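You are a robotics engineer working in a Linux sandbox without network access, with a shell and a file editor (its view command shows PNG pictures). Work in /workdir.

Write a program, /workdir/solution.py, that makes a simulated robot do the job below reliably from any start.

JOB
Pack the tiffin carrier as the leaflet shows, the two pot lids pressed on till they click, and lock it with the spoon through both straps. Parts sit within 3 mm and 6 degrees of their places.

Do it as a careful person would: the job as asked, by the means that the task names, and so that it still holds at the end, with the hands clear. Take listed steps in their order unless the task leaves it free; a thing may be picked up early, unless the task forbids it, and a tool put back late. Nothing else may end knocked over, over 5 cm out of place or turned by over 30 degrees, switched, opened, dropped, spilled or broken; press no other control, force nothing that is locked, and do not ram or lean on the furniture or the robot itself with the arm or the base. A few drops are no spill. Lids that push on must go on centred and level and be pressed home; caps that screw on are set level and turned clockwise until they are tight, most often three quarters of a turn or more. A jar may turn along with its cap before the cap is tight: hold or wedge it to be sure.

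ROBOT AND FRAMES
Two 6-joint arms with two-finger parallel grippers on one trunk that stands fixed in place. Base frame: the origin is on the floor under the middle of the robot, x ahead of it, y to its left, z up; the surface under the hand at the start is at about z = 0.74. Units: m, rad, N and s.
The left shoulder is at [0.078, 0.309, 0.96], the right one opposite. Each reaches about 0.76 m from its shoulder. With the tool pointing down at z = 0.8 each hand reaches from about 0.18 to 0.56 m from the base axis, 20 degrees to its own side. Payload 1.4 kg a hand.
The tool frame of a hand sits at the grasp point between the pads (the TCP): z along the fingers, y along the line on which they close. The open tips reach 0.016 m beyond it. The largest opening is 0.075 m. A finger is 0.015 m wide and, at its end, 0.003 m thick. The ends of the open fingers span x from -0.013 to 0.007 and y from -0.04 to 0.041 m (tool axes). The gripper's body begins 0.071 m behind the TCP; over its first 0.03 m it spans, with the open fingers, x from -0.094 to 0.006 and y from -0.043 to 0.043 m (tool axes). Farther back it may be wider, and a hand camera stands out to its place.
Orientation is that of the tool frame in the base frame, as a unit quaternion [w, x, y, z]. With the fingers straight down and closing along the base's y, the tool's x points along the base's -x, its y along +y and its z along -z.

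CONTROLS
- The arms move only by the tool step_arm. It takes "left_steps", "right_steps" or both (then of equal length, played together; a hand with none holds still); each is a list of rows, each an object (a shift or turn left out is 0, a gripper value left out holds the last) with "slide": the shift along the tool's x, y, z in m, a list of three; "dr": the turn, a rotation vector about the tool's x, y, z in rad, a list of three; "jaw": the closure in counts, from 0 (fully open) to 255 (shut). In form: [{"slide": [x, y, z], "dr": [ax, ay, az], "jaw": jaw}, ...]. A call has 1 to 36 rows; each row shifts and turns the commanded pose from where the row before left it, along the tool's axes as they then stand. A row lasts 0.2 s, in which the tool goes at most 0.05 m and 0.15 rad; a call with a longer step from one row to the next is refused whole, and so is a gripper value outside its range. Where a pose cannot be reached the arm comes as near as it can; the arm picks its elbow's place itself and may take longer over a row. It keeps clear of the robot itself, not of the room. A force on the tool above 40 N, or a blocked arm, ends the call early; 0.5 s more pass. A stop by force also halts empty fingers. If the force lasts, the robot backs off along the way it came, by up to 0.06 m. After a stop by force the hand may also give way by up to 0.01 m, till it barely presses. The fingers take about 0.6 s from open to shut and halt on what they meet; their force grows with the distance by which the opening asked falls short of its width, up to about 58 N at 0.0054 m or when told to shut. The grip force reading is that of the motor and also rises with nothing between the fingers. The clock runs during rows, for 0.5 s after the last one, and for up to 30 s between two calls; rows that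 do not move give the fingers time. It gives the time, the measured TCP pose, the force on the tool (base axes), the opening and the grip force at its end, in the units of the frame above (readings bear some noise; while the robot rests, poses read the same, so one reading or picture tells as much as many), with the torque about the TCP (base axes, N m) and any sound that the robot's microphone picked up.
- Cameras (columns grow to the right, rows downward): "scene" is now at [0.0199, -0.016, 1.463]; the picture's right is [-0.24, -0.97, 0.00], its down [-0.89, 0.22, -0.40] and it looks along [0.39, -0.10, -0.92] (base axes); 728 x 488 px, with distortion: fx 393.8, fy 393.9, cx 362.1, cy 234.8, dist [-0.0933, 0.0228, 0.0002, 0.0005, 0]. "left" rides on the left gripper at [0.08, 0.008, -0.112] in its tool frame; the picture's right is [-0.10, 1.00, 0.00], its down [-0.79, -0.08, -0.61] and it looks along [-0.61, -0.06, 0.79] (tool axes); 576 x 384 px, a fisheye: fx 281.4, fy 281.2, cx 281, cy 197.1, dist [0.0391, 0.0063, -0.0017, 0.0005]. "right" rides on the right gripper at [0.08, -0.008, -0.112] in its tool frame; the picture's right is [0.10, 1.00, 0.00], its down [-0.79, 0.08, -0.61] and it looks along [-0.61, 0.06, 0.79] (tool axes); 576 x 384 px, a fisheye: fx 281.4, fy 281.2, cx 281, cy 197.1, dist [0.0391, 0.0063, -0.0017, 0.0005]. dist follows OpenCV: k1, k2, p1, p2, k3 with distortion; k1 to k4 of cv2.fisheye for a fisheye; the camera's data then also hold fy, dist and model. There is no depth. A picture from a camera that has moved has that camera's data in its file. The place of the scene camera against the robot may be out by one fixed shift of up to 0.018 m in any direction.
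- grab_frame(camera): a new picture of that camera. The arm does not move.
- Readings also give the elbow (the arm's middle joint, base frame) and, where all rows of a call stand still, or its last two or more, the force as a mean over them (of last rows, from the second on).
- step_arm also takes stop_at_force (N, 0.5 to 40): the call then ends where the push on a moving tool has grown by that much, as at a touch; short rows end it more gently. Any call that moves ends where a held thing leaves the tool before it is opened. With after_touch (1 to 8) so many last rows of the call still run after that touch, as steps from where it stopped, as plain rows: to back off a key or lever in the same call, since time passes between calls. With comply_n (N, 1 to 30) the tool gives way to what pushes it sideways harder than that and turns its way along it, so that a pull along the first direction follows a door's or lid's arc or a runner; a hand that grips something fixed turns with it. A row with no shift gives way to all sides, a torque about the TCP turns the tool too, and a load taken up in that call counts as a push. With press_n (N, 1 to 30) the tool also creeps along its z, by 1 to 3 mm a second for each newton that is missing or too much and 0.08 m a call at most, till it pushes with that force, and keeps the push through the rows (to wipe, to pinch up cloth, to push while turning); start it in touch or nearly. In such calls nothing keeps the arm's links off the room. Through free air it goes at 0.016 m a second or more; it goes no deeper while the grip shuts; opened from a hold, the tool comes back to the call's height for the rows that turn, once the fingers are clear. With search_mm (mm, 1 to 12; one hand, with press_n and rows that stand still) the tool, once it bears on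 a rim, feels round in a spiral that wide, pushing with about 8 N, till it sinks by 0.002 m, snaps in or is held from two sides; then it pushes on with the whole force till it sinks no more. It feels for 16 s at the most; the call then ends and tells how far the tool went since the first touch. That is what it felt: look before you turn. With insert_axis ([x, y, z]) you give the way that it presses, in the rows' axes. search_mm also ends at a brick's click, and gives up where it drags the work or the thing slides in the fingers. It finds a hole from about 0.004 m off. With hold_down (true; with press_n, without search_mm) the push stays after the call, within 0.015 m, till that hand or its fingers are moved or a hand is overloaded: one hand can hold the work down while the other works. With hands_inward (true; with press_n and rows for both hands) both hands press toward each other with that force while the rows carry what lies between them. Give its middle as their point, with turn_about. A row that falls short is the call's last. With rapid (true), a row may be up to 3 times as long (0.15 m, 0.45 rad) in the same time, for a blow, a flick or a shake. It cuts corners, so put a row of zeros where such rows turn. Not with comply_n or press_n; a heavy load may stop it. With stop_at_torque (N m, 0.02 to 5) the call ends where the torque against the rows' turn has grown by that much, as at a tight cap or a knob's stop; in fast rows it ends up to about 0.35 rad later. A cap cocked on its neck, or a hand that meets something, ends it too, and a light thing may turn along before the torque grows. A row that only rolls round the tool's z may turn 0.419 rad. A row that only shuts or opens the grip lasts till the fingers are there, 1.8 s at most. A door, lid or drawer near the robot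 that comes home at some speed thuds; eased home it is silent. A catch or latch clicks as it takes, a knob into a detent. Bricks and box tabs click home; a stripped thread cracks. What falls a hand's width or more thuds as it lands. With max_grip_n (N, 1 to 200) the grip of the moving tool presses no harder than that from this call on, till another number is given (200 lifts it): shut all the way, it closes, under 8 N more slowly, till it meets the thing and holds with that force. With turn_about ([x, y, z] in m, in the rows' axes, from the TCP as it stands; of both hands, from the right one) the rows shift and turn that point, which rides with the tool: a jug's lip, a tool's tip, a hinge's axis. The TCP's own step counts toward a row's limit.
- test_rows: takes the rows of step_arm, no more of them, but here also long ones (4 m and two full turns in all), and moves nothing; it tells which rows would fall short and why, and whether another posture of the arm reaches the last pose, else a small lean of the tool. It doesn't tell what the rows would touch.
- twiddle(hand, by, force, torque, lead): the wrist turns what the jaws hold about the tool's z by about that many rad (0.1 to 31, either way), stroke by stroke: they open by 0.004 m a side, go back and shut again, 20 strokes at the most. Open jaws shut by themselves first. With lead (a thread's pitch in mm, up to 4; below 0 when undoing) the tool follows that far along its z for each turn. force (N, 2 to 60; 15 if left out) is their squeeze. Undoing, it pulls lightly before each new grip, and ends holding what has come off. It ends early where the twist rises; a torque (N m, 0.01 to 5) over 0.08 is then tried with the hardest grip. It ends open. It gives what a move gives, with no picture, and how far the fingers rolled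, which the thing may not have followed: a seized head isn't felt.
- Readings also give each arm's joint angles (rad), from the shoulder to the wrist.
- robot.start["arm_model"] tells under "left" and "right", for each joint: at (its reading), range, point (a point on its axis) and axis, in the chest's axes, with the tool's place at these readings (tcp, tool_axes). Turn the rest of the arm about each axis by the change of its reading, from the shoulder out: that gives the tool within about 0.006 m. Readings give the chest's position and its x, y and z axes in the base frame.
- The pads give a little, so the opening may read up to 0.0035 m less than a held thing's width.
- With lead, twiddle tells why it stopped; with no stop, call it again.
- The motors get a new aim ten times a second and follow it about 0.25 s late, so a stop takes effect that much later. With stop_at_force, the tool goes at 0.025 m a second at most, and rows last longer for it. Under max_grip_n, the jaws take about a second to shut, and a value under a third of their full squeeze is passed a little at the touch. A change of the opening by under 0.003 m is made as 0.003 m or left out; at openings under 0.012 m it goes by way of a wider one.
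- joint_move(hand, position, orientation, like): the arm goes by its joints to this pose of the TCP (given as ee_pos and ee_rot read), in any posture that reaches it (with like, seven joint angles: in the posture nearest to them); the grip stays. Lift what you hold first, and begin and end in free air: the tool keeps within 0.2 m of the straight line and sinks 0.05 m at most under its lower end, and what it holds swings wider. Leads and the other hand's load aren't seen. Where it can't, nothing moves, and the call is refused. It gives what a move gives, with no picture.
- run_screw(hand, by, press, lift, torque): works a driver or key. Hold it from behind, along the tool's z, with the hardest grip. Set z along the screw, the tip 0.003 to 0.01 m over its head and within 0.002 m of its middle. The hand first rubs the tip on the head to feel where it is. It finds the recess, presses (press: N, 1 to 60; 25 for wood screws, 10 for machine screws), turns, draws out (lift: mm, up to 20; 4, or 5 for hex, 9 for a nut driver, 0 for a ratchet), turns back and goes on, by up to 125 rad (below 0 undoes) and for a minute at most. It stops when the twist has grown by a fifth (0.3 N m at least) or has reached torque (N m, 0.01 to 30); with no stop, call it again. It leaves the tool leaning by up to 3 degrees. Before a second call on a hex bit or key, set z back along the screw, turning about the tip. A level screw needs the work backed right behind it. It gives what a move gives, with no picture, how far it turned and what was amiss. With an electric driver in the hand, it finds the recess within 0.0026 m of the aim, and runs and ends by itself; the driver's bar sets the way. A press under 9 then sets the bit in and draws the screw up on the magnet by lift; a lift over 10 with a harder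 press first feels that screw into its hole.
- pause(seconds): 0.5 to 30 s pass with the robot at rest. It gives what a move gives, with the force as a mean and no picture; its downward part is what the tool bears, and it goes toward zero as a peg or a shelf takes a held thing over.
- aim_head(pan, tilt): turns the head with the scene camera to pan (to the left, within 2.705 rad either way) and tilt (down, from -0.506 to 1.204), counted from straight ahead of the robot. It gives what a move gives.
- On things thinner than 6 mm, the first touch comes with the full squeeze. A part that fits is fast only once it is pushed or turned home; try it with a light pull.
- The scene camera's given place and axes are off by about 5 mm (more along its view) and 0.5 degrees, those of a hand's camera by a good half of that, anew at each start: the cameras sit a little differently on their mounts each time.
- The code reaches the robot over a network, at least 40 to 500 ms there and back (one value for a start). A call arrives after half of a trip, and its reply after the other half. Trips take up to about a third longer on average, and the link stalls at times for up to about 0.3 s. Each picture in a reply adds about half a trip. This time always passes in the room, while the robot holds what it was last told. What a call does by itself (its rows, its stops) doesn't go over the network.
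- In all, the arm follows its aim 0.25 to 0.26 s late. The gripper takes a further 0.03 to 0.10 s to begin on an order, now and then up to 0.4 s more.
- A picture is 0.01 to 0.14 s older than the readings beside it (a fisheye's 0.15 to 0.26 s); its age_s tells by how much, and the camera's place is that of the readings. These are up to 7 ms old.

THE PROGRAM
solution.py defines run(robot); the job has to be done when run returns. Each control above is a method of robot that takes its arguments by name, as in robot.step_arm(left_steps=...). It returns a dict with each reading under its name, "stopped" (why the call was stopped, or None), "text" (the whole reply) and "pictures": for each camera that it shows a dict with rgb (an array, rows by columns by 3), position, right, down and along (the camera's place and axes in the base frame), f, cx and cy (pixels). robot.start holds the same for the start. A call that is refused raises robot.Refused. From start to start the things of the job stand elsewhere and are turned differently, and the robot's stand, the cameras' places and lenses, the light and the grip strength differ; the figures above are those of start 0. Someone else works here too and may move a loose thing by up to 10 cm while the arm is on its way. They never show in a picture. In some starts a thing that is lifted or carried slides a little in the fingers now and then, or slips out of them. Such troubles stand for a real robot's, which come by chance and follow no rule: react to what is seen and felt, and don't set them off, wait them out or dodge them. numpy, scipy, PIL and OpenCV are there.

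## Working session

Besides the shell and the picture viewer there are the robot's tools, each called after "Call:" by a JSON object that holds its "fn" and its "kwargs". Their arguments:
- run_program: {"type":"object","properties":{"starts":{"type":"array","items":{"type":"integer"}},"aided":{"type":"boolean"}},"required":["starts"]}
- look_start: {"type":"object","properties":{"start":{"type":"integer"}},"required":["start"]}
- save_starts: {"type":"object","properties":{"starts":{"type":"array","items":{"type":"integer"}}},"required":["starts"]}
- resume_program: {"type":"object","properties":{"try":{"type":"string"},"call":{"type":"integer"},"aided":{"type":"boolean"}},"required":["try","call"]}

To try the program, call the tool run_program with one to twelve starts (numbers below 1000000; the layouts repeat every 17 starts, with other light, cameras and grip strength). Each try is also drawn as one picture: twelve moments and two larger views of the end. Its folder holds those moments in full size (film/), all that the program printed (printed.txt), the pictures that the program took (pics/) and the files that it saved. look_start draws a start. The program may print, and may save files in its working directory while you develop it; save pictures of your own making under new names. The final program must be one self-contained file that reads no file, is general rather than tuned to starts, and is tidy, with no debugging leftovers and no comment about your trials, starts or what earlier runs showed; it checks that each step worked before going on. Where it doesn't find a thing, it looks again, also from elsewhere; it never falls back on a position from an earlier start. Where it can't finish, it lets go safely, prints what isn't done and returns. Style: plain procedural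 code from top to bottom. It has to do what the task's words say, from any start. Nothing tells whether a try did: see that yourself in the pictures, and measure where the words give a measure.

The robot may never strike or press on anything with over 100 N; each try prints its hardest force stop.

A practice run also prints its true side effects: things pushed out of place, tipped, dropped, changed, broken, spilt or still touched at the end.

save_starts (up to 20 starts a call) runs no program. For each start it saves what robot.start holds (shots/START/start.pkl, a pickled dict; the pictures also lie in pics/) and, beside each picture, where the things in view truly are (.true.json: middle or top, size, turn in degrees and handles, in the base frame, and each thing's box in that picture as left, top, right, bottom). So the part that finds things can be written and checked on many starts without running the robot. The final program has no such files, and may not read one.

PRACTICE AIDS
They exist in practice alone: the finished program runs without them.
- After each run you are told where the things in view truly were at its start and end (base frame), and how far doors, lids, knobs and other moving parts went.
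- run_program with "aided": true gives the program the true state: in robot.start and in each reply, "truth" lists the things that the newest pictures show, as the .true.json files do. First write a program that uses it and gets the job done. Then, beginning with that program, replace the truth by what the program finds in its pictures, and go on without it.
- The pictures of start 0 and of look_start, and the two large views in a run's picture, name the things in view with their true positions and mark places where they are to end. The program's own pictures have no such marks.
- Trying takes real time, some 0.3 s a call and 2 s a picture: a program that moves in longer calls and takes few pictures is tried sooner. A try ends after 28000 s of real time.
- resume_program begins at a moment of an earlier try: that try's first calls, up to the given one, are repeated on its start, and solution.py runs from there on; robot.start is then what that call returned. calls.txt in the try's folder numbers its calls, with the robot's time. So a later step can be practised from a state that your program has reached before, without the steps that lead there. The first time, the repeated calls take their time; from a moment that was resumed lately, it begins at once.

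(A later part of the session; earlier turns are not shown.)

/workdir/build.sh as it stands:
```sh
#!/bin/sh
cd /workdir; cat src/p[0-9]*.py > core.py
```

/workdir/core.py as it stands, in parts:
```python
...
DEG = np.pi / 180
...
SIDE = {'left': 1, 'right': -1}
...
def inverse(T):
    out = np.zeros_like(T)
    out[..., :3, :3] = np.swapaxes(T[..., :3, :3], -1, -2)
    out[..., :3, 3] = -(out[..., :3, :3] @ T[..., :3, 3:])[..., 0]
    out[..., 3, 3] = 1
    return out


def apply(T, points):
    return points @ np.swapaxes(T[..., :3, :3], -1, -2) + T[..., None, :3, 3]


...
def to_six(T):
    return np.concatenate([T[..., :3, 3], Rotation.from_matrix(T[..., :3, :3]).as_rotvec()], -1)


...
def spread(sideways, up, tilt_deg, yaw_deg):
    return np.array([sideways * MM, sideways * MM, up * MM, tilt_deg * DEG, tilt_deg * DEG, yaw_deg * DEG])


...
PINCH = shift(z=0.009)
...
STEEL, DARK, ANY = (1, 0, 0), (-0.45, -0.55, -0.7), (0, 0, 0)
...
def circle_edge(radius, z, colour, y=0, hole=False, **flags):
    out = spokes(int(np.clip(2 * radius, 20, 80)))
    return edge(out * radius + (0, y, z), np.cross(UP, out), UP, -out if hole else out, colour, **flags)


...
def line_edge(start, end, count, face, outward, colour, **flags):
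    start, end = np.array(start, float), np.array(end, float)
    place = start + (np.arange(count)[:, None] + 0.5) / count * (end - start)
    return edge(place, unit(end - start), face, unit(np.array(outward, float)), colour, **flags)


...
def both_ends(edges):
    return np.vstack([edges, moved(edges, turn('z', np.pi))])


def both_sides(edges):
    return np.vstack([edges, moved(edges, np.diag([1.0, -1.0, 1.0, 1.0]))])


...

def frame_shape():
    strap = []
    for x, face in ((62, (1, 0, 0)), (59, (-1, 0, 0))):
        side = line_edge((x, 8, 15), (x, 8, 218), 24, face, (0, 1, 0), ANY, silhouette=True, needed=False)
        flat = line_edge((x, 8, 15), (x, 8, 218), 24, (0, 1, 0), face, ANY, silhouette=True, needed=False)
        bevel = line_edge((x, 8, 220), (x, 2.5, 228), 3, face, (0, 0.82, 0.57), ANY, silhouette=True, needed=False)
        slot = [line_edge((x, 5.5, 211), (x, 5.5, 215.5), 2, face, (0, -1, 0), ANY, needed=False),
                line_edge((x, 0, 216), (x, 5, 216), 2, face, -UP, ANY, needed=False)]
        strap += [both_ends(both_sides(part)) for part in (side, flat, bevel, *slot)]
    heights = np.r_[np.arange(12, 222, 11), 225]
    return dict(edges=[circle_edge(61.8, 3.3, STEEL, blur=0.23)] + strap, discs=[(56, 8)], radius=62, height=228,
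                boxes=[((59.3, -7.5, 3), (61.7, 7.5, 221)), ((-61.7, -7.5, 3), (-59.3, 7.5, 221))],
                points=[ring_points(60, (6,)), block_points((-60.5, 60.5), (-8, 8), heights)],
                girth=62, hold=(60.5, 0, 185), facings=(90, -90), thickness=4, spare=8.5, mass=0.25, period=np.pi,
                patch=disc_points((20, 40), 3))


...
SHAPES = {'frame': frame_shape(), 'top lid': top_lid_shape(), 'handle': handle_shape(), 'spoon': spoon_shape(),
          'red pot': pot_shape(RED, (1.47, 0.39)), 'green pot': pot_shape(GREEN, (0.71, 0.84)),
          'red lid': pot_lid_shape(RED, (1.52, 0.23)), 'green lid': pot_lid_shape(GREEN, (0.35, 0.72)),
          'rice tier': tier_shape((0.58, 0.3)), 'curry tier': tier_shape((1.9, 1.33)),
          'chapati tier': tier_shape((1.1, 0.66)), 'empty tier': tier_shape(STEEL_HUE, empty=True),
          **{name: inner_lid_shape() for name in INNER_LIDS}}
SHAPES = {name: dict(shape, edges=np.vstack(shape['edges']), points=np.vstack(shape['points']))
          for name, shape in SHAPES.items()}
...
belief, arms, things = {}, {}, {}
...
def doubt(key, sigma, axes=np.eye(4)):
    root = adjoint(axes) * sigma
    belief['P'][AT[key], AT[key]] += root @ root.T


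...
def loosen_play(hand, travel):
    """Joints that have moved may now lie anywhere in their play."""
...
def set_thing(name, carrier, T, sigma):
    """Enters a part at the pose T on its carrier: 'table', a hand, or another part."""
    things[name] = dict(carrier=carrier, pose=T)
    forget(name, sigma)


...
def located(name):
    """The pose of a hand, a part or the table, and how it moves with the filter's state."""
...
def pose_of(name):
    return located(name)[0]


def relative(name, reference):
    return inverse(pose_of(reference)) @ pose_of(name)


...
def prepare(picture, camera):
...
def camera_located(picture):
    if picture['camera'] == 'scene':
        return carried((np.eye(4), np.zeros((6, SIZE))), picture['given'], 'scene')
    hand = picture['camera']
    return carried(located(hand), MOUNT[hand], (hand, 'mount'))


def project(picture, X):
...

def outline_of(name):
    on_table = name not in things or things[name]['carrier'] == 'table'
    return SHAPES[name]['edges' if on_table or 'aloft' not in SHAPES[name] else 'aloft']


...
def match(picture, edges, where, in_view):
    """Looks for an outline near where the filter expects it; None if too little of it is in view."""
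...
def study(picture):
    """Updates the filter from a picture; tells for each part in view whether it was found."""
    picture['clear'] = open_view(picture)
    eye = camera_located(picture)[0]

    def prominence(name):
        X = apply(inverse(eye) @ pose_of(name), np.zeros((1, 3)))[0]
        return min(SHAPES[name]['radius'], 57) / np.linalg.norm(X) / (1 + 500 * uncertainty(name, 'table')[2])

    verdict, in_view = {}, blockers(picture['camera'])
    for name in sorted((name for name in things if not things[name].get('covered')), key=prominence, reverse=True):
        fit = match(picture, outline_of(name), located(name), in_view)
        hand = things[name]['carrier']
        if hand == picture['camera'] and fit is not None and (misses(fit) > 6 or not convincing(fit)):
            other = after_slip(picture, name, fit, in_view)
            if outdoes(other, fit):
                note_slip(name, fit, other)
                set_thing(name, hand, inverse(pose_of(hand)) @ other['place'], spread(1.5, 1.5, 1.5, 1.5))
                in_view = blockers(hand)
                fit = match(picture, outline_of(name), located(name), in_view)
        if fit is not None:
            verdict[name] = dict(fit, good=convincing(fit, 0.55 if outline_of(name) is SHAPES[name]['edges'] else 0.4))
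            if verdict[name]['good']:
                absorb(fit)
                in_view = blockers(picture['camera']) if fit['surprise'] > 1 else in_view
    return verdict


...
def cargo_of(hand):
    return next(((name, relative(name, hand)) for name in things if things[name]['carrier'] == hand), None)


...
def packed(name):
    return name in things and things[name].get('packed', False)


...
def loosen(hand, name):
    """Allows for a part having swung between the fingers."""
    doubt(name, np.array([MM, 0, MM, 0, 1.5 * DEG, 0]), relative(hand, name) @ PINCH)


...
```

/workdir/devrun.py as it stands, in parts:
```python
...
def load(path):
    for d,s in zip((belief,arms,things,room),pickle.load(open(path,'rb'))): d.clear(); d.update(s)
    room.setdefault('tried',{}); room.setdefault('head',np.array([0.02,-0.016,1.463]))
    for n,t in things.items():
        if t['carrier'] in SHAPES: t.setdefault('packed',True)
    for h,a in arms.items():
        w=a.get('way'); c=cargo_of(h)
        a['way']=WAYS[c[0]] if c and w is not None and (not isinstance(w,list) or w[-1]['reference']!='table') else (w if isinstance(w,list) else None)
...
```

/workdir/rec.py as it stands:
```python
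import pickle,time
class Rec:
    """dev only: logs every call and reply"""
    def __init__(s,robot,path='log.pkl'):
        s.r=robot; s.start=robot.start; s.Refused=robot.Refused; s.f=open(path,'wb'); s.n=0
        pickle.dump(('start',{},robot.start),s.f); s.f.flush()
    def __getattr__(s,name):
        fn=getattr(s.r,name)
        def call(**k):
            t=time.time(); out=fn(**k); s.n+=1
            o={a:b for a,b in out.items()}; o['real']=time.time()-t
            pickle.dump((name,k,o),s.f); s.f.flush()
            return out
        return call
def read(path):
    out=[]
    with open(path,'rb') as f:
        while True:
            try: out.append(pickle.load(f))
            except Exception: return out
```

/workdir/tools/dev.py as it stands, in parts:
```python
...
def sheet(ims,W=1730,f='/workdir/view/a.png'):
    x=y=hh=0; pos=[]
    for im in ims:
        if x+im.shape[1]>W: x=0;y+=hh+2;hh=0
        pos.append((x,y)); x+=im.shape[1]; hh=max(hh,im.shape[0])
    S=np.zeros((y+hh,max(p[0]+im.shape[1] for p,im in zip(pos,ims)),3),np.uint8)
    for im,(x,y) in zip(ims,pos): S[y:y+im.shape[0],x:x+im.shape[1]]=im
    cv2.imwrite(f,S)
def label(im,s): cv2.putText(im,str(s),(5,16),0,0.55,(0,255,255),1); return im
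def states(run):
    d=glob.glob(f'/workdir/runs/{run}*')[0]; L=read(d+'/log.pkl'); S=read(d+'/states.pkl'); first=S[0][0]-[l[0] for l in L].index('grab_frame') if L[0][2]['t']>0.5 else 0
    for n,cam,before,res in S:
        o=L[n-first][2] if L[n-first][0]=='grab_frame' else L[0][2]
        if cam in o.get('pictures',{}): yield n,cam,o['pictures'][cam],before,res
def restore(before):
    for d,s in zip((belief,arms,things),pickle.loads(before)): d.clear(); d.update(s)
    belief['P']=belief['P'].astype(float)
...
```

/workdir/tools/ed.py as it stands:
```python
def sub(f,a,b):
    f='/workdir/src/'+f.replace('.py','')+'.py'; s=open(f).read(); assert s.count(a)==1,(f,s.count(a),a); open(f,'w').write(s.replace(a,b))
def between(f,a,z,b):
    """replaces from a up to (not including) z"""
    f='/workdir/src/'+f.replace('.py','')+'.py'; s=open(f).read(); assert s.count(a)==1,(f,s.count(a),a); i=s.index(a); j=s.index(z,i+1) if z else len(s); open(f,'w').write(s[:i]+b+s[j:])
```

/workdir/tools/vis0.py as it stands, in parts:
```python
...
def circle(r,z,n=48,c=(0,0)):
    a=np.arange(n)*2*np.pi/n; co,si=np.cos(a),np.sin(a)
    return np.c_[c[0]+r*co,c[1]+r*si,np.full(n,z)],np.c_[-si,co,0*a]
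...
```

```bash
cd /workdir/tools; export OMP_NUM_THREADS=1; cat > s29.py <<'E'
"""collects the pictures of the last spoon phase"""
from dev import *
for run in sys.argv[1:]:
    S=[]
    for e in states(run):
        b,a,t=pickle.loads(e[3])
        if 'spoon' not in t: continue
        w=a['right'].get('way')
        if (t['spoon']['carrier']=='right' and w is not None and w[-1]['reference']=='frame') or t['spoon']['carrier']=='frame' or (S and t['spoon']['carrier']=='right'): S.append(e)
        elif t['spoon']['carrier']=='table': S=[]
    print(run,len(S),S[0][1],flush=True)
    pickle.dump([(n,cam,pic,before if i==0 else pickle.dumps(pickle.loads(before)[1:]),res) for i,(n,cam,pic,before,res) in enumerate(S)],open(f'/tmp/spoon_{run}.pkl','wb'))
E
python s29.py 028_start{85,87,94,96,97,98,100,86,88,92,101} 027_start{72,74,76,84}; ls ../runs/027_start72; cat ../runs/027_start72/printed.txt | head; du -sh /tmp/spoon_*|head -3; df -h /tmp /workdir | cat
```

```text
028_start85 58 left
028_start87 85 left
028_start94 76 left
028_start96 67 left
028_start97 100 left
028_start98 193 left
028_start100 79 left
028_start86 82 left
028_start88 88 left
028_start92 73 left
028_start101 339 left
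027_start72 73 left
027_start74 70 left
027_start76 214 left
027_start84 76 left
calls.txt
ck_103.pkl
ck_111.pkl
ck_150.pkl
ck_158.pkl
ck_182.pkl
ck_189.pkl
ck_209.pkl
ck_217.pkl
ck_254.pkl
ck_262.pkl
ck_27.pkl
ck_291.pkl
ck_298.pkl
ck_329.pkl
ck_337.pkl
ck_367.pkl
ck_374.pkl
ck_381.pkl
ck_397.pkl
ck_404.pkl
ck_42.pkl
ck_438.pkl
ck_445.pkl
ck_461.pkl
ck_468.pkl
ck_49.pkl
ck_496.pkl
ck_503.pkl
ck_523.pkl
ck_530.pkl
ck_560.pkl
ck_572.pkl
ck_581.pkl
ck_590.pkl
ck_597.pkl
ck_617.pkl
ck_629.pkl
ck_648.pkl
ck_65.pkl
ck_660.pkl
ck_669.pkl
ck_677.pkl
ck_689.pkl
ck_722.pkl
ck_729.pkl
ck_73.pkl
ck_778.pkl
ck_785.pkl
ck_846.pkl
ck_89.pkl
ck_896.pkl
ck_904.pkl
film
film.png
log.pkl
ov
pics
printed.txt
solution.py
states.pkl
trace.txt
Mishap: the left hand was stopped: stopped in row 10 (left hand): the held thing left the tool; the commanded pose is now the meas
Mishap: the empty tier is not where it was.
The carrier is packed and locked.
   p[922] scene hane:0.45/0 spon:0.87/0 topd:0.92/0 frae:0.90/0

57M	/tmp/spoon_027_start72.pkl
55M	/tmp/spoon_027_start74.pkl
165M	/tmp/spoon_027_start76.pkl
Filesystem      Size  Used Avail Use% Mounted on
/dev/vda        252G   21G   61G  26% /
/dev/vda        252G   21G   61G  26% /
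```

```bash
cd /workdir/tools; export OMP_NUM_THREADS=1; cp -r ../src /tmp/src_028; python - <<'E'
from ed import *
sub('p2_models',"""    heights = np.r_[np.arange(12, 222, 11), 225]
    return dict(edges=[circle_edge(61.8, 3.3, STEEL, blur=0.23)] + strap, discs=[(56, 8)], radius=62, height=228,
""","""    bevel = [line_edge((x, 8, 220), (x, 2.5, 228), 5, BEVEL, (out, 0, 0), STEEL, blur=0.3) for x, out in ((62, 1), (59, -1))]
    bevel.append(line_edge((59.5, 8, 220), (61.5, 8, 220), 2, BEVEL, (0, 0.57, -0.82), STEEL))
    heights = np.r_[np.arange(12, 222, 11), 225]
    return dict(edges=[circle_edge(61.8, 3.3, STEEL, blur=0.23)] + strap, tips=both_ends(both_sides(np.vstack(bevel))),
                discs=[(56, 8)], radius=62, height=228,
""")
sub('p2_models',"""def frame_shape():
    strap = []
""","""def frame_shape():
    strap, BEVEL = [], (0, 0.82, 0.57)
""")
sub('p3_filter',"""def outline_of(name):
    on_table""","""def outline_of(name, camera=None):
    \"\"\"The edges to look for; of the closed carrier's straps, the watching hand sees only the bright tips well.\"\"\"
    if name == 'frame' and camera == 'left' and packed('handle'):
        return SHAPES[name]['tips']
    on_table""")
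sub('p3_filter',"""        fit = match(picture, outline_of(name), located(name), in_view)
        hand = things""","""        fit = match(picture, outline_of(name, picture['camera']), located(name), in_view)
        hand = things""")
E
cd ..; ./build.sh; cd tools; cat > s30.py <<'E'
"""replays the filter over the spoon phase"""
from dev import *
import re
U=np.r_[[1e3]*3,[1/DEG]*3]
TRUE={85:14.2,87:12.2,94:12.8,96:12.2,97:12.0,98:12.2,100:12.7,86:14.2,88:11.3,92:12.0,101:9.4}
C.note_slip=lambda *a:None
exec(sys.argv[1])
R=[]
for run in sys.argv[2:]:
    S=pickle.load(open(f'/tmp/spoon_{run}.pkl','rb')); restore(S[0][3]); sh=[]; tr=[]
    blocked=[int(m) for m in re.findall(r'BLOCKED\[(\d+)\] spoon',open(f'/workdir/runs/{run}/trace.txt').read())]
    for i,(n,cam,pic,before,res) in enumerate(S):
        if i:
            a,t=pickle.loads(before)
            for h in SIDE: loosen_play(h,a[h]['q']-arms[h]['q'])
            if t['spoon']['carrier']!=things['spoon']['carrier']:
                set_thing('spoon',t['spoon']['carrier'],relative('spoon',t['spoon']['carrier']),spread(1.5,1.5,1.2,1.5) if t['spoon']['carrier']=='frame' else spread(2,1.5,1.5,2))
            arms.clear(); arms.update(a)
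            if any(S[i-1][0]<=b<n for b in blocked) and cargo_of('right'): loosen('right','spoon'); doubt('frame',spread(0.5,0,0,0.3))
        if cam=='left':
            if 'extra' in globals(): extra(i)
            if i:
                doubt('frame',spread(0.2,0.03,0.05,0.1))
                if cargo_of('right'): doubt('spoon',SHAPES['spoon']['creep'],relative('right','spoon')@PINCH)
        v=study(prepare(pic,cam))
        if cam=='left' and 'frame' in v: sh.append((v['frame']['share'],v['frame']['good'],v['frame']['surprise']))
    e=to_six(relative('spoon','frame'))*U; s=int(run.split('start')[1]); R.append((e[0]-TRUE.get(s,np.nan),e[2]))
    print(run,'spoon',e.round(1),'err %.1f'%R[-1][0],'handle',(relative('handle','frame')[:3,3]*1e3).round(1),'top',(relative('top lid','frame')[:3,3]*1e3).round(1),'tips',np.mean(sh,0).round(2),flush=True)
R=np.array(R); print('mean',np.nanmean(R,0),'sd',np.nanstd(R,0))
E
(python s30.py "pass" 028_start{85,87,94,96,97,98} 027_start{72,74} > /tmp/a.txt 2>&1 &); python s30.py "pass" 028_start{100,86,88,92,101} 027_start84; sleep 10; cat /tmp/a.txt
```

```text
028_start100 spoon [ 13.9   1.7 207.3  -0.4  -0.1   0.2] err 1.2 handle [ -0.7   0.7 205.8] top [ -1.    2.3 184. ] tips [0.7  1.   0.45]
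028_start86 spoon [ 15.    0.7 207.5   0.2  -0.4  -0.7] err 0.8 handle [ -0.6   0.3 205.7] top [  0.8   0.4 184.3] tips [0.95 1.   0.28]
028_start88 spoon [ 12.9   0.7 208.3  -0.5  -0.2   0.3] err 1.6 handle [  0.7   0.2 207. ] top [ -0.   -0.3 185.2] tips [0.33 0.   0.1 ]
028_start92 spoon [ 12.9   0.3 207.8  -0.3  -0.4   0.1] err 0.9 handle [ -0.5   1.  206.1] top [ -0.9  -0.3 184.5] tips [0.68 0.92 0.79]
028_start101 spoon [ 12.9  -0.2 208.9   1.1  -0.4  -0.4] err 3.5 handle [  0.7  -0.7 206.6] top [  1.4  -1.4 185. ] tips [0.35 0.25 0.2 ]
027_start84 spoon [ 13.   -0.4 209.5   0.5  -0.9  -0.7] err nan handle [  0.1  -0.3 206.2] top [ -0.8  -0.1 184.5] tips [0.9  1.   0.72]
mean [  1.59 208.22] sd [0.99 0.76]
028_start85 spoon [ 14.5  -0.8 209.7   0.8   1.1   0.5] err 0.3 handle [ -1.    0.1 206. ] top [ -0.9  -0.2 184. ] tips [0.92 0.95 1.55]
028_start87 spoon [ 12.4   0.5 207.2   0.5  -0.4  -0. ] err 0.2 handle [ -0.5   0.6 205.8] top [ -0.6   2.2 184.2] tips [0.88 0.92 0.74]
028_start94 spoon [ 13.1   0.  208.3  -0.1  -0.2   0.3] err 0.3 handle [  0.2   0.5 206.7] top [  0.4  -1.2 184.9] tips [0.67 0.76 0.71]
028_start96 spoon [ 13.2  -1.1 207.3  -0.2  -0.3  -0.1] err 1.0 handle [ -0.9  -0.5 205.5] top [ -1.5   0.2 183.6] tips [0.93 1.   0.91]
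028_start97 spoon [ 13.9  -1.6 208.5  -0.2   0.2   1.3] err 1.9 handle [  1.5  -0.5 206.9] top [ -0.4   0.2 185. ] tips [0.3  0.   0.53]
028_start98 spoon [ 12.4  -0.1 209.7  -1.    0.4   0.7] err 0.2 handle [  0.    0.4 206.9] top [ -2.    0.4 185.1] tips [0.64 0.72 0.25]
027_start72 spoon [ 12.5   0.  207.2   0.1  -0.1   0.7] err nan handle [ -0.5  -0.2 205.7] top [ -1.9  -0.6 184. ] tips [0.95 0.9  1.5 ]
027_start74 spoon [ 13.2   0.5 207.9   0.   -0.    0.3] err nan handle [ -0.9   0.4 205.8] top [ -1.4  -0.2 184. ] tips [0.72 0.65 1.01]
mean [  0.67 208.21] sd [0.62 0.96]
```

```bash
cd /workdir/tools; export OMP_NUM_THREADS=1; X='
def extra(i):
    if i==0:
        doubt("frame",spread(1,0.5,0.4,0.3))
        for n in ("top lid","handle"): doubt(n,spread(1.5,1,0.3,0.5))
'; (python s30.py "$X" 028_start{85,87,94,96,97,98} 027_start{72,74} > /tmp/a.txt 2>&1 &); python s30.py "$X" 028_start{100,86,88,92,101} 027_start84; sleep 10; cat /tmp/a.txt
```

```text
028_start100 spoon [ 13.7   1.1 207.1  -0.8  -0.    0.5] err 1.0 handle [ -1.    0.1 205.5] top [ -1.5   1.7 183.8] tips [0.83 1.   0.22]
028_start86 spoon [ 14.7   0.  207.5   0.5  -0.3  -0.5] err 0.5 handle [ -0.8  -0.5 205.7] top [  0.6  -0.3 184.2] tips [1.   1.   0.14]
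028_start88 spoon [ 11.3  -1.  208.7  -0.1  -0.6  -0.4] err 0.0 handle [ -0.7  -1.3 207.3] top [ -1.3  -1.7 185.7] tips [0.84 0.85 0.52]
028_start92 spoon [ 12.8  -0.2 206.7  -0.2  -0.4   0.1] err 0.8 handle [ -0.5   0.5 205.1] top [ -1.1  -0.4 183.1] tips [0.89 0.96 0.4 ]
028_start101 spoon [ 12.9   0.  208.4   1.3  -0.4  -0.4] err 3.5 handle [  0.8  -1.7 206.9] top [  1.3  -2.5 185.5] tips [0.39 0.26 0.18]
027_start84 spoon [ 12.7  -0.2 208.8   0.4  -1.1  -0.8] err nan handle [ -0.1  -1.7 206.3] top [ -1.   -0.3 184. ] tips [0.99 1.   0.51]
mean [  1.17 207.86] sd [1.21 0.82]
028_start85 spoon [ 14.8  -1.  209.2   0.9   1.2   0.4] err 0.6 handle [ -0.4  -0.1 205.5] top [ -0.4  -0.2 183.6] tips [0.97 0.95 0.69]
028_start87 spoon [ 12.2   0.6 207.2   0.4  -0.4   0.1] err 0.0 handle [ -0.5   0.9 205.6] top [ -0.6   2.4 184. ] tips [0.89 0.96 0.28]
028_start94 spoon [ 12.9  -0.8 207.8   0.4  -0.3   0.3] err 0.1 handle [  0.   -0.3 206.1] top [  0.1  -1.9 184.6] tips [0.86 1.   0.76]
028_start96 spoon [ 13.2  -1.1 207.2  -0.   -0.4  -0.2] err 1.0 handle [ -1.   -0.2 205.2] top [ -1.7  -0.  183.7] tips [0.96 1.   0.52]
028_start97 spoon [ 12.3  -0.5 207.2  -0.9  -0.1   1.3] err 0.3 handle [ -0.1   0.7 205.5] top [ -2.1   1.1 183.7] tips [0.98 1.   0.47]
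028_start98 spoon [ 13.4  -1.2 207.5  -0.   -0.3   0.2] err 1.2 handle [  0.4  -0.3 205.7] top [ -1.8  -0.2 184. ] tips [0.66 0.74 0.36]
027_start72 spoon [ 12.2   0.3 206.9  -0.4  -0.3   0.4] err nan handle [ -0.5   0.1 205.6] top [ -1.8  -0.  183.6] tips [0.96 0.95 0.4 ]
027_start74 spoon [ 13.2   0.7 207.3   0.    0.1   0.3] err nan handle [ -0.8   0.7 205.3] top [ -1.4   0.1 183.4] tips [0.77 0.73 0.5 ]
mean [  0.54 207.54] sd [0.43 0.67]
```

```bash
cd /workdir/tools; export OMP_NUM_THREADS=1; cat > s31.py <<'E'
from dev import *
C.note_slip=lambda *a:None
ims=[]
for run in sys.argv[1:]:
    S=pickle.load(open(f'/tmp/spoon_{run}.pkl','rb')); restore(S[0][3])
    doubt("frame",spread(1,0.5,0.4,0.3))
    for n in ("top lid","handle"): doubt(n,spread(1.5,1,0.3,0.5))
    n,cam,pic,before,res=S[0]; p=prepare(pic,cam); v=study(p); eye=camera_located(p)[0]; T=inverse(eye)@pose_of('frame'); f=v['frame']
    print(run,{k:(round(f['share'],2),f['good'],round(f['surprise'],1)) for k,f in v.items()}); f=v['frame']
    for sx in (-1,1):
        c=project(p,apply(T,np.array([[sx*0.0605,0,0.218]])))[0]; z=9; h=15
        M=np.array([[z,0,-(c[0]-h)*z],[0,z,-(c[1]-h)*z]],float)
        im=cv2.warpAffine((255*(pic['rgb'][:,:,::-1]/255.)**0.7).astype(np.uint8),M,(2*h*z,2*h*z),flags=cv2.INTER_CUBIC)
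        for u,hh in zip(project(p,apply(f['pose'],f['edges'][:,:3])),f['hits']): cv2.circle(im,tuple(((M[:,:2]@u+M[:,2])*16).round().astype(int)),24,(0,255,0) if hh>0.5 else (0,0,255),-1,cv2.LINE_AA,4)
        ims.append(label(im[::-1,::-1].copy(),f'{run[9:]} {cam[0]}'))
sheet(ims)
E
python s31.py 028_start{101,98,88,94,100} 027_start74
```

```text
028_start101 {'handle': (np.float64(0.6), np.True_, np.float64(3.6)), 'top lid': (np.float64(0.74), np.True_, np.float64(2.9)), 'frame': (np.float64(1.0), np.True_, np.float64(2.2)), 'spoon': (np.float64(0.74), np.True_, np.float64(9.7))}
028_start98 {'handle': (np.float64(0.49), np.True_, np.float64(1.6)), 'top lid': (np.float64(0.8), np.True_, np.float64(1.3)), 'frame': (np.float64(0.79), np.True_, np.float64(3.9)), 'spoon': (np.float64(0.82), np.True_, np.float64(2.5))}
028_start88 {'handle': (np.float64(0.53), np.True_, np.float64(1.6)), 'top lid': (np.float64(0.89), np.True_, np.float64(1.5)), 'frame': (np.float64(0.91), np.True_, np.float64(9.3)), 'spoon': (np.float64(0.17), np.False_, np.float64(1.4))}
028_start94 {'handle': (np.float64(0.58), np.True_, np.float64(1.5)), 'top lid': (np.float64(0.88), np.True_, np.float64(0.7)), 'frame': (np.float64(0.96), np.True_, np.float64(10.2)), 'spoon': (np.float64(0.75), np.True_, np.float64(5.7))}
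028_start100 {'handle': (np.float64(0.62), np.True_, np.float64(1.7)), 'top lid': (np.float64(0.8), np.True_, np.float64(0.8)), 'frame': (np.float64(0.75), np.True_, np.float64(1.8)), 'spoon': (np.float64(0.69), np.True_, np.float64(0.2))}
027_start74 {'handle': (np.float64(0.56), np.True_, np.float64(2.8)), 'top lid': (np.float64(0.9), np.True_, np.float64(1.6)), 'frame': (np.float64(1.0), np.True_, np.float64(4.4)), 'spoon': (np.float64(0.63), np.True_, np.float64(5.6))}
```

View /workdir/view/a.png

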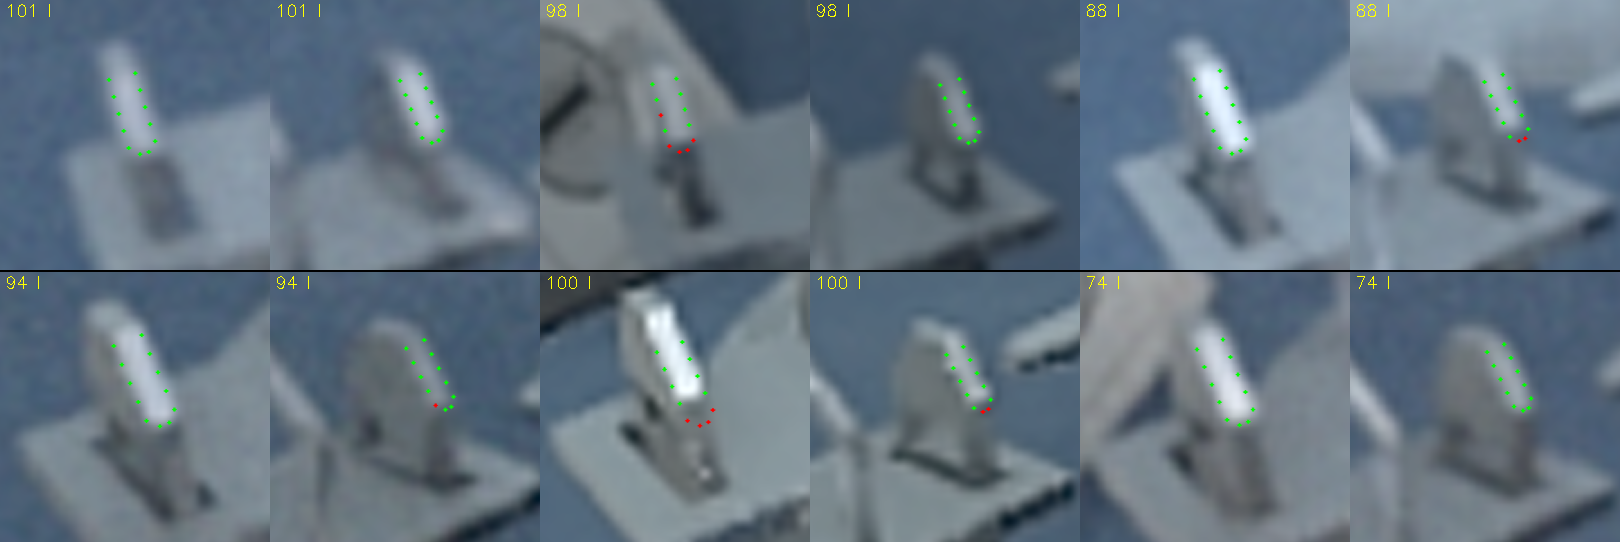

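```bash
cd /workdir/tools; export OMP_NUM_THREADS=1; python - <<'E'
from ed import *
between('p2_models',"    bevel = [line_edge((x, 8, 220), (x, 2.5, 228), 5","    heights = np.r_[","""    tip = [line_edge((x, 8, 220), (x, 2.5, 228), 5, slant, (out, 0, 0), STEEL, blur=0.3) for x, out in ((62, 1), (59, -1))]
    tip += [line_edge((59.5, 8, 220), (61.5, 8, 220), 3, slant, (0, 0.57, -0.82), STEEL),
            line_edge((59.5, -2.5, 228), (61.5, -2.5, 228), 3, slant, (0, -0.57, 0.82), ANY)]
""")
sub('p2_models',"np.vstack(bevel))),","np.vstack(tip))),")
sub('p2_models',"strap, BEVEL = [], (0, 0.82, 0.57)","strap, slant = [], (0, 0.82, 0.57)")
sub('p2_models',"3, face, (0, 0.82, 0.57), ANY","3, face, slant, ANY")
E
cd ..; ./build.sh; cd tools; X='
def extra(i):
    if i==0:
        doubt("frame",spread(1,0.5,0.4,0.3))
        for n in ("top lid","handle"): doubt(n,spread(1.5,1,0.3,0.5))
    else:
        for n in ("top lid","handle"): doubt(n,spread(0.3,0.1,0.05,0.1))
'; (python s30.py "$X" 028_start{85,87,94,96,97,98} 027_start{72,74} > /tmp/a.txt 2>&1 &); python s30.py "$X" 028_start{100,86,88,92,101} 027_start84; sleep 10; cat /tmp/a.txt
```

```text
028_start100 spoon [ 13.2   0.1 206.8   0.2  -0.1   1.2] err 0.5 handle [ -1.2  -0.9 205.1] top [ -1.9   0.6 183.4] tips [0.98 1.   1.04]
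028_start86 spoon [ 14.8   0.3 207.3   0.4  -0.4  -0.4] err 0.6 handle [ -0.7  -0.2 205.5] top [  0.7  -0.3 184.2] tips [0.95 1.   0.18]
028_start88 spoon [ 11.9  -0.5 206.8  -0.2  -0.2  -1.2] err 0.6 handle [ -0.2  -0.5 205.5] top [ -1.   -1.2 183.8] tips [0.93 1.   0.63]
028_start92 spoon [ 12.9  -0.2 206.2  -0.2  -0.3  -0. ] err 0.9 handle [ -0.5   0.6 204.5] top [ -1.2  -0.5 182.6] tips [0.89 0.96 0.54]
028_start101 spoon [ 10.3   0.1 207.4   1.2  -0.2  -0.7] err 0.9 handle [ -1.1  -0.6 205.8] top [ -1.7  -2.  183.6] tips [0.86 0.98 0.47]
027_start84 spoon [ 11.7  -0.2 207.2  -0.2  -0.1  -0.9] err nan handle [ -0.4  -1.8 205.8] top [ -1.2  -0.3 183.7] tips [0.95 1.   0.36]
mean [  0.69 206.92] sd [0.15 0.42]
028_start85 spoon [ 14.8  -1.  209.1   1.    1.3   0.4] err 0.6 handle [ -0.6  -0.  205.3] top [ -0.3  -0.2 183.5] tips [0.92 0.95 0.53]
028_start87 spoon [ 12.2   1.  206.7   0.1  -0.2   0.2] err -0.0 handle [ -0.7   1.2 205.3] top [ -0.8   2.7 183.7] tips [0.9  1.   0.29]
028_start94 spoon [ 13.1  -0.6 206.8   0.2  -0.1   0. ] err 0.3 handle [  0.2  -0.  205.2] top [  0.3  -1.8 183.7] tips [0.93 1.   0.99]
028_start96 spoon [ 13.   -0.9 207.   -0.1  -0.3  -0.2] err 0.8 handle [ -1.8   0.1 204.9] top [ -1.7   0.1 183.6] tips [0.97 1.   0.36]
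028_start97 spoon [ 12.4  -0.1 207.1  -0.8  -0.1   1.1] err 0.4 handle [  0.1   1.1 205.5] top [ -1.8   1.5 183.7] tips [0.87 1.   0.33]
028_start98 spoon [ 13.1  -1.3 208.4  -0.2   0.9   0.2] err 0.9 handle [  0.5   0.  205.6] top [ -1.6  -0.1 183.6] tips [0.64 0.7  0.56]
027_start72 spoon [ 12.2   0.6 206.4  -0.2  -0.4   0.1] err nan handle [ -0.6   0.6 205.1] top [ -1.6   0.3 183.1] tips [0.96 1.   0.39]
027_start74 spoon [ 12.4  -0.2 206.9   0.1  -0.2   1. ] err nan handle [ -1.6  -0.6 205. ] top [ -2.   -0.9 183. ] tips [0.87 1.   0.67]
mean [  0.48 207.29] sd [0.32 0.88]
```

```bash
cd /workdir; ls; wc -l src/*; cat build.sh; cat solution.py
```

```text
__pycache__
build.sh
core.py
devrun.py
lib0.py
pics
plan6.py
rec.py
resume.json
runs
shots
solution.py
src
start0
tools
view
   185 src/p1_math.py
   251 src/p2_models.py
   518 src/p3_filter.py
   268 src/p4_plan.py
   197 src/p5_move.py
   259 src/p6_find.py
   540 src/p7_work.py
  2218 total
#!/bin/sh
cd /workdir; cat src/p[0-9]*.py > core.py
import sys
sys.path.insert(0,'/workdir')
from devrun import *
def run(robot):
    out=sys.stdout; sys.stdout=open('trace.txt','w',buffering=1)
    try:
        if robot.start['t']>0.5:
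            lay=json.load(open('/workdir/resume.json'))
            q=np.array(robot.start['right_joint angles']); best=None
            for run_,call in lay:
                b,a,t,r=pickle.load(open(f'/workdir/runs/{run_}/ck_{call}.pkl','rb')); d=np.abs(np.delete(q,2)-a['right']['q']).max()
                if best is None or d<best[0]: best=(d,run_,call)
            d,run_,call=best; print('resume',best)
            load(f'/workdir/runs/{run_}/ck_{call}.pkl'); robot=hook(robot,first=call)
            try:
                c=cargo_of('right')
                if c:
                    try: C.put(robot,'right',c[0],arms['right']['way'])
                    except Trouble as e: print('Mishap',e); free_hands(robot)
                if not packed('spoon'): pack(robot)
                free_hands(robot)
            except Trouble as e: print('Mishap: gave up',e); give_up(robot)
        else:
            robot=hook(robot); C.run(robot)
        C.look(robot,'scene')
    except Exception: traceback.print_exc(file=sys.stdout)
    sys.stdout.close(); sys.stdout=out
    L=open('trace.txt').read().split('\n')
    print('\n'.join([l[:130] for l in L if l.startswith('Mishap')][:5]+[l[:100] for l in L if l.startswith(('Stopped','The carrier'))]+[l[:100] for l in L[-2:]]))
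```

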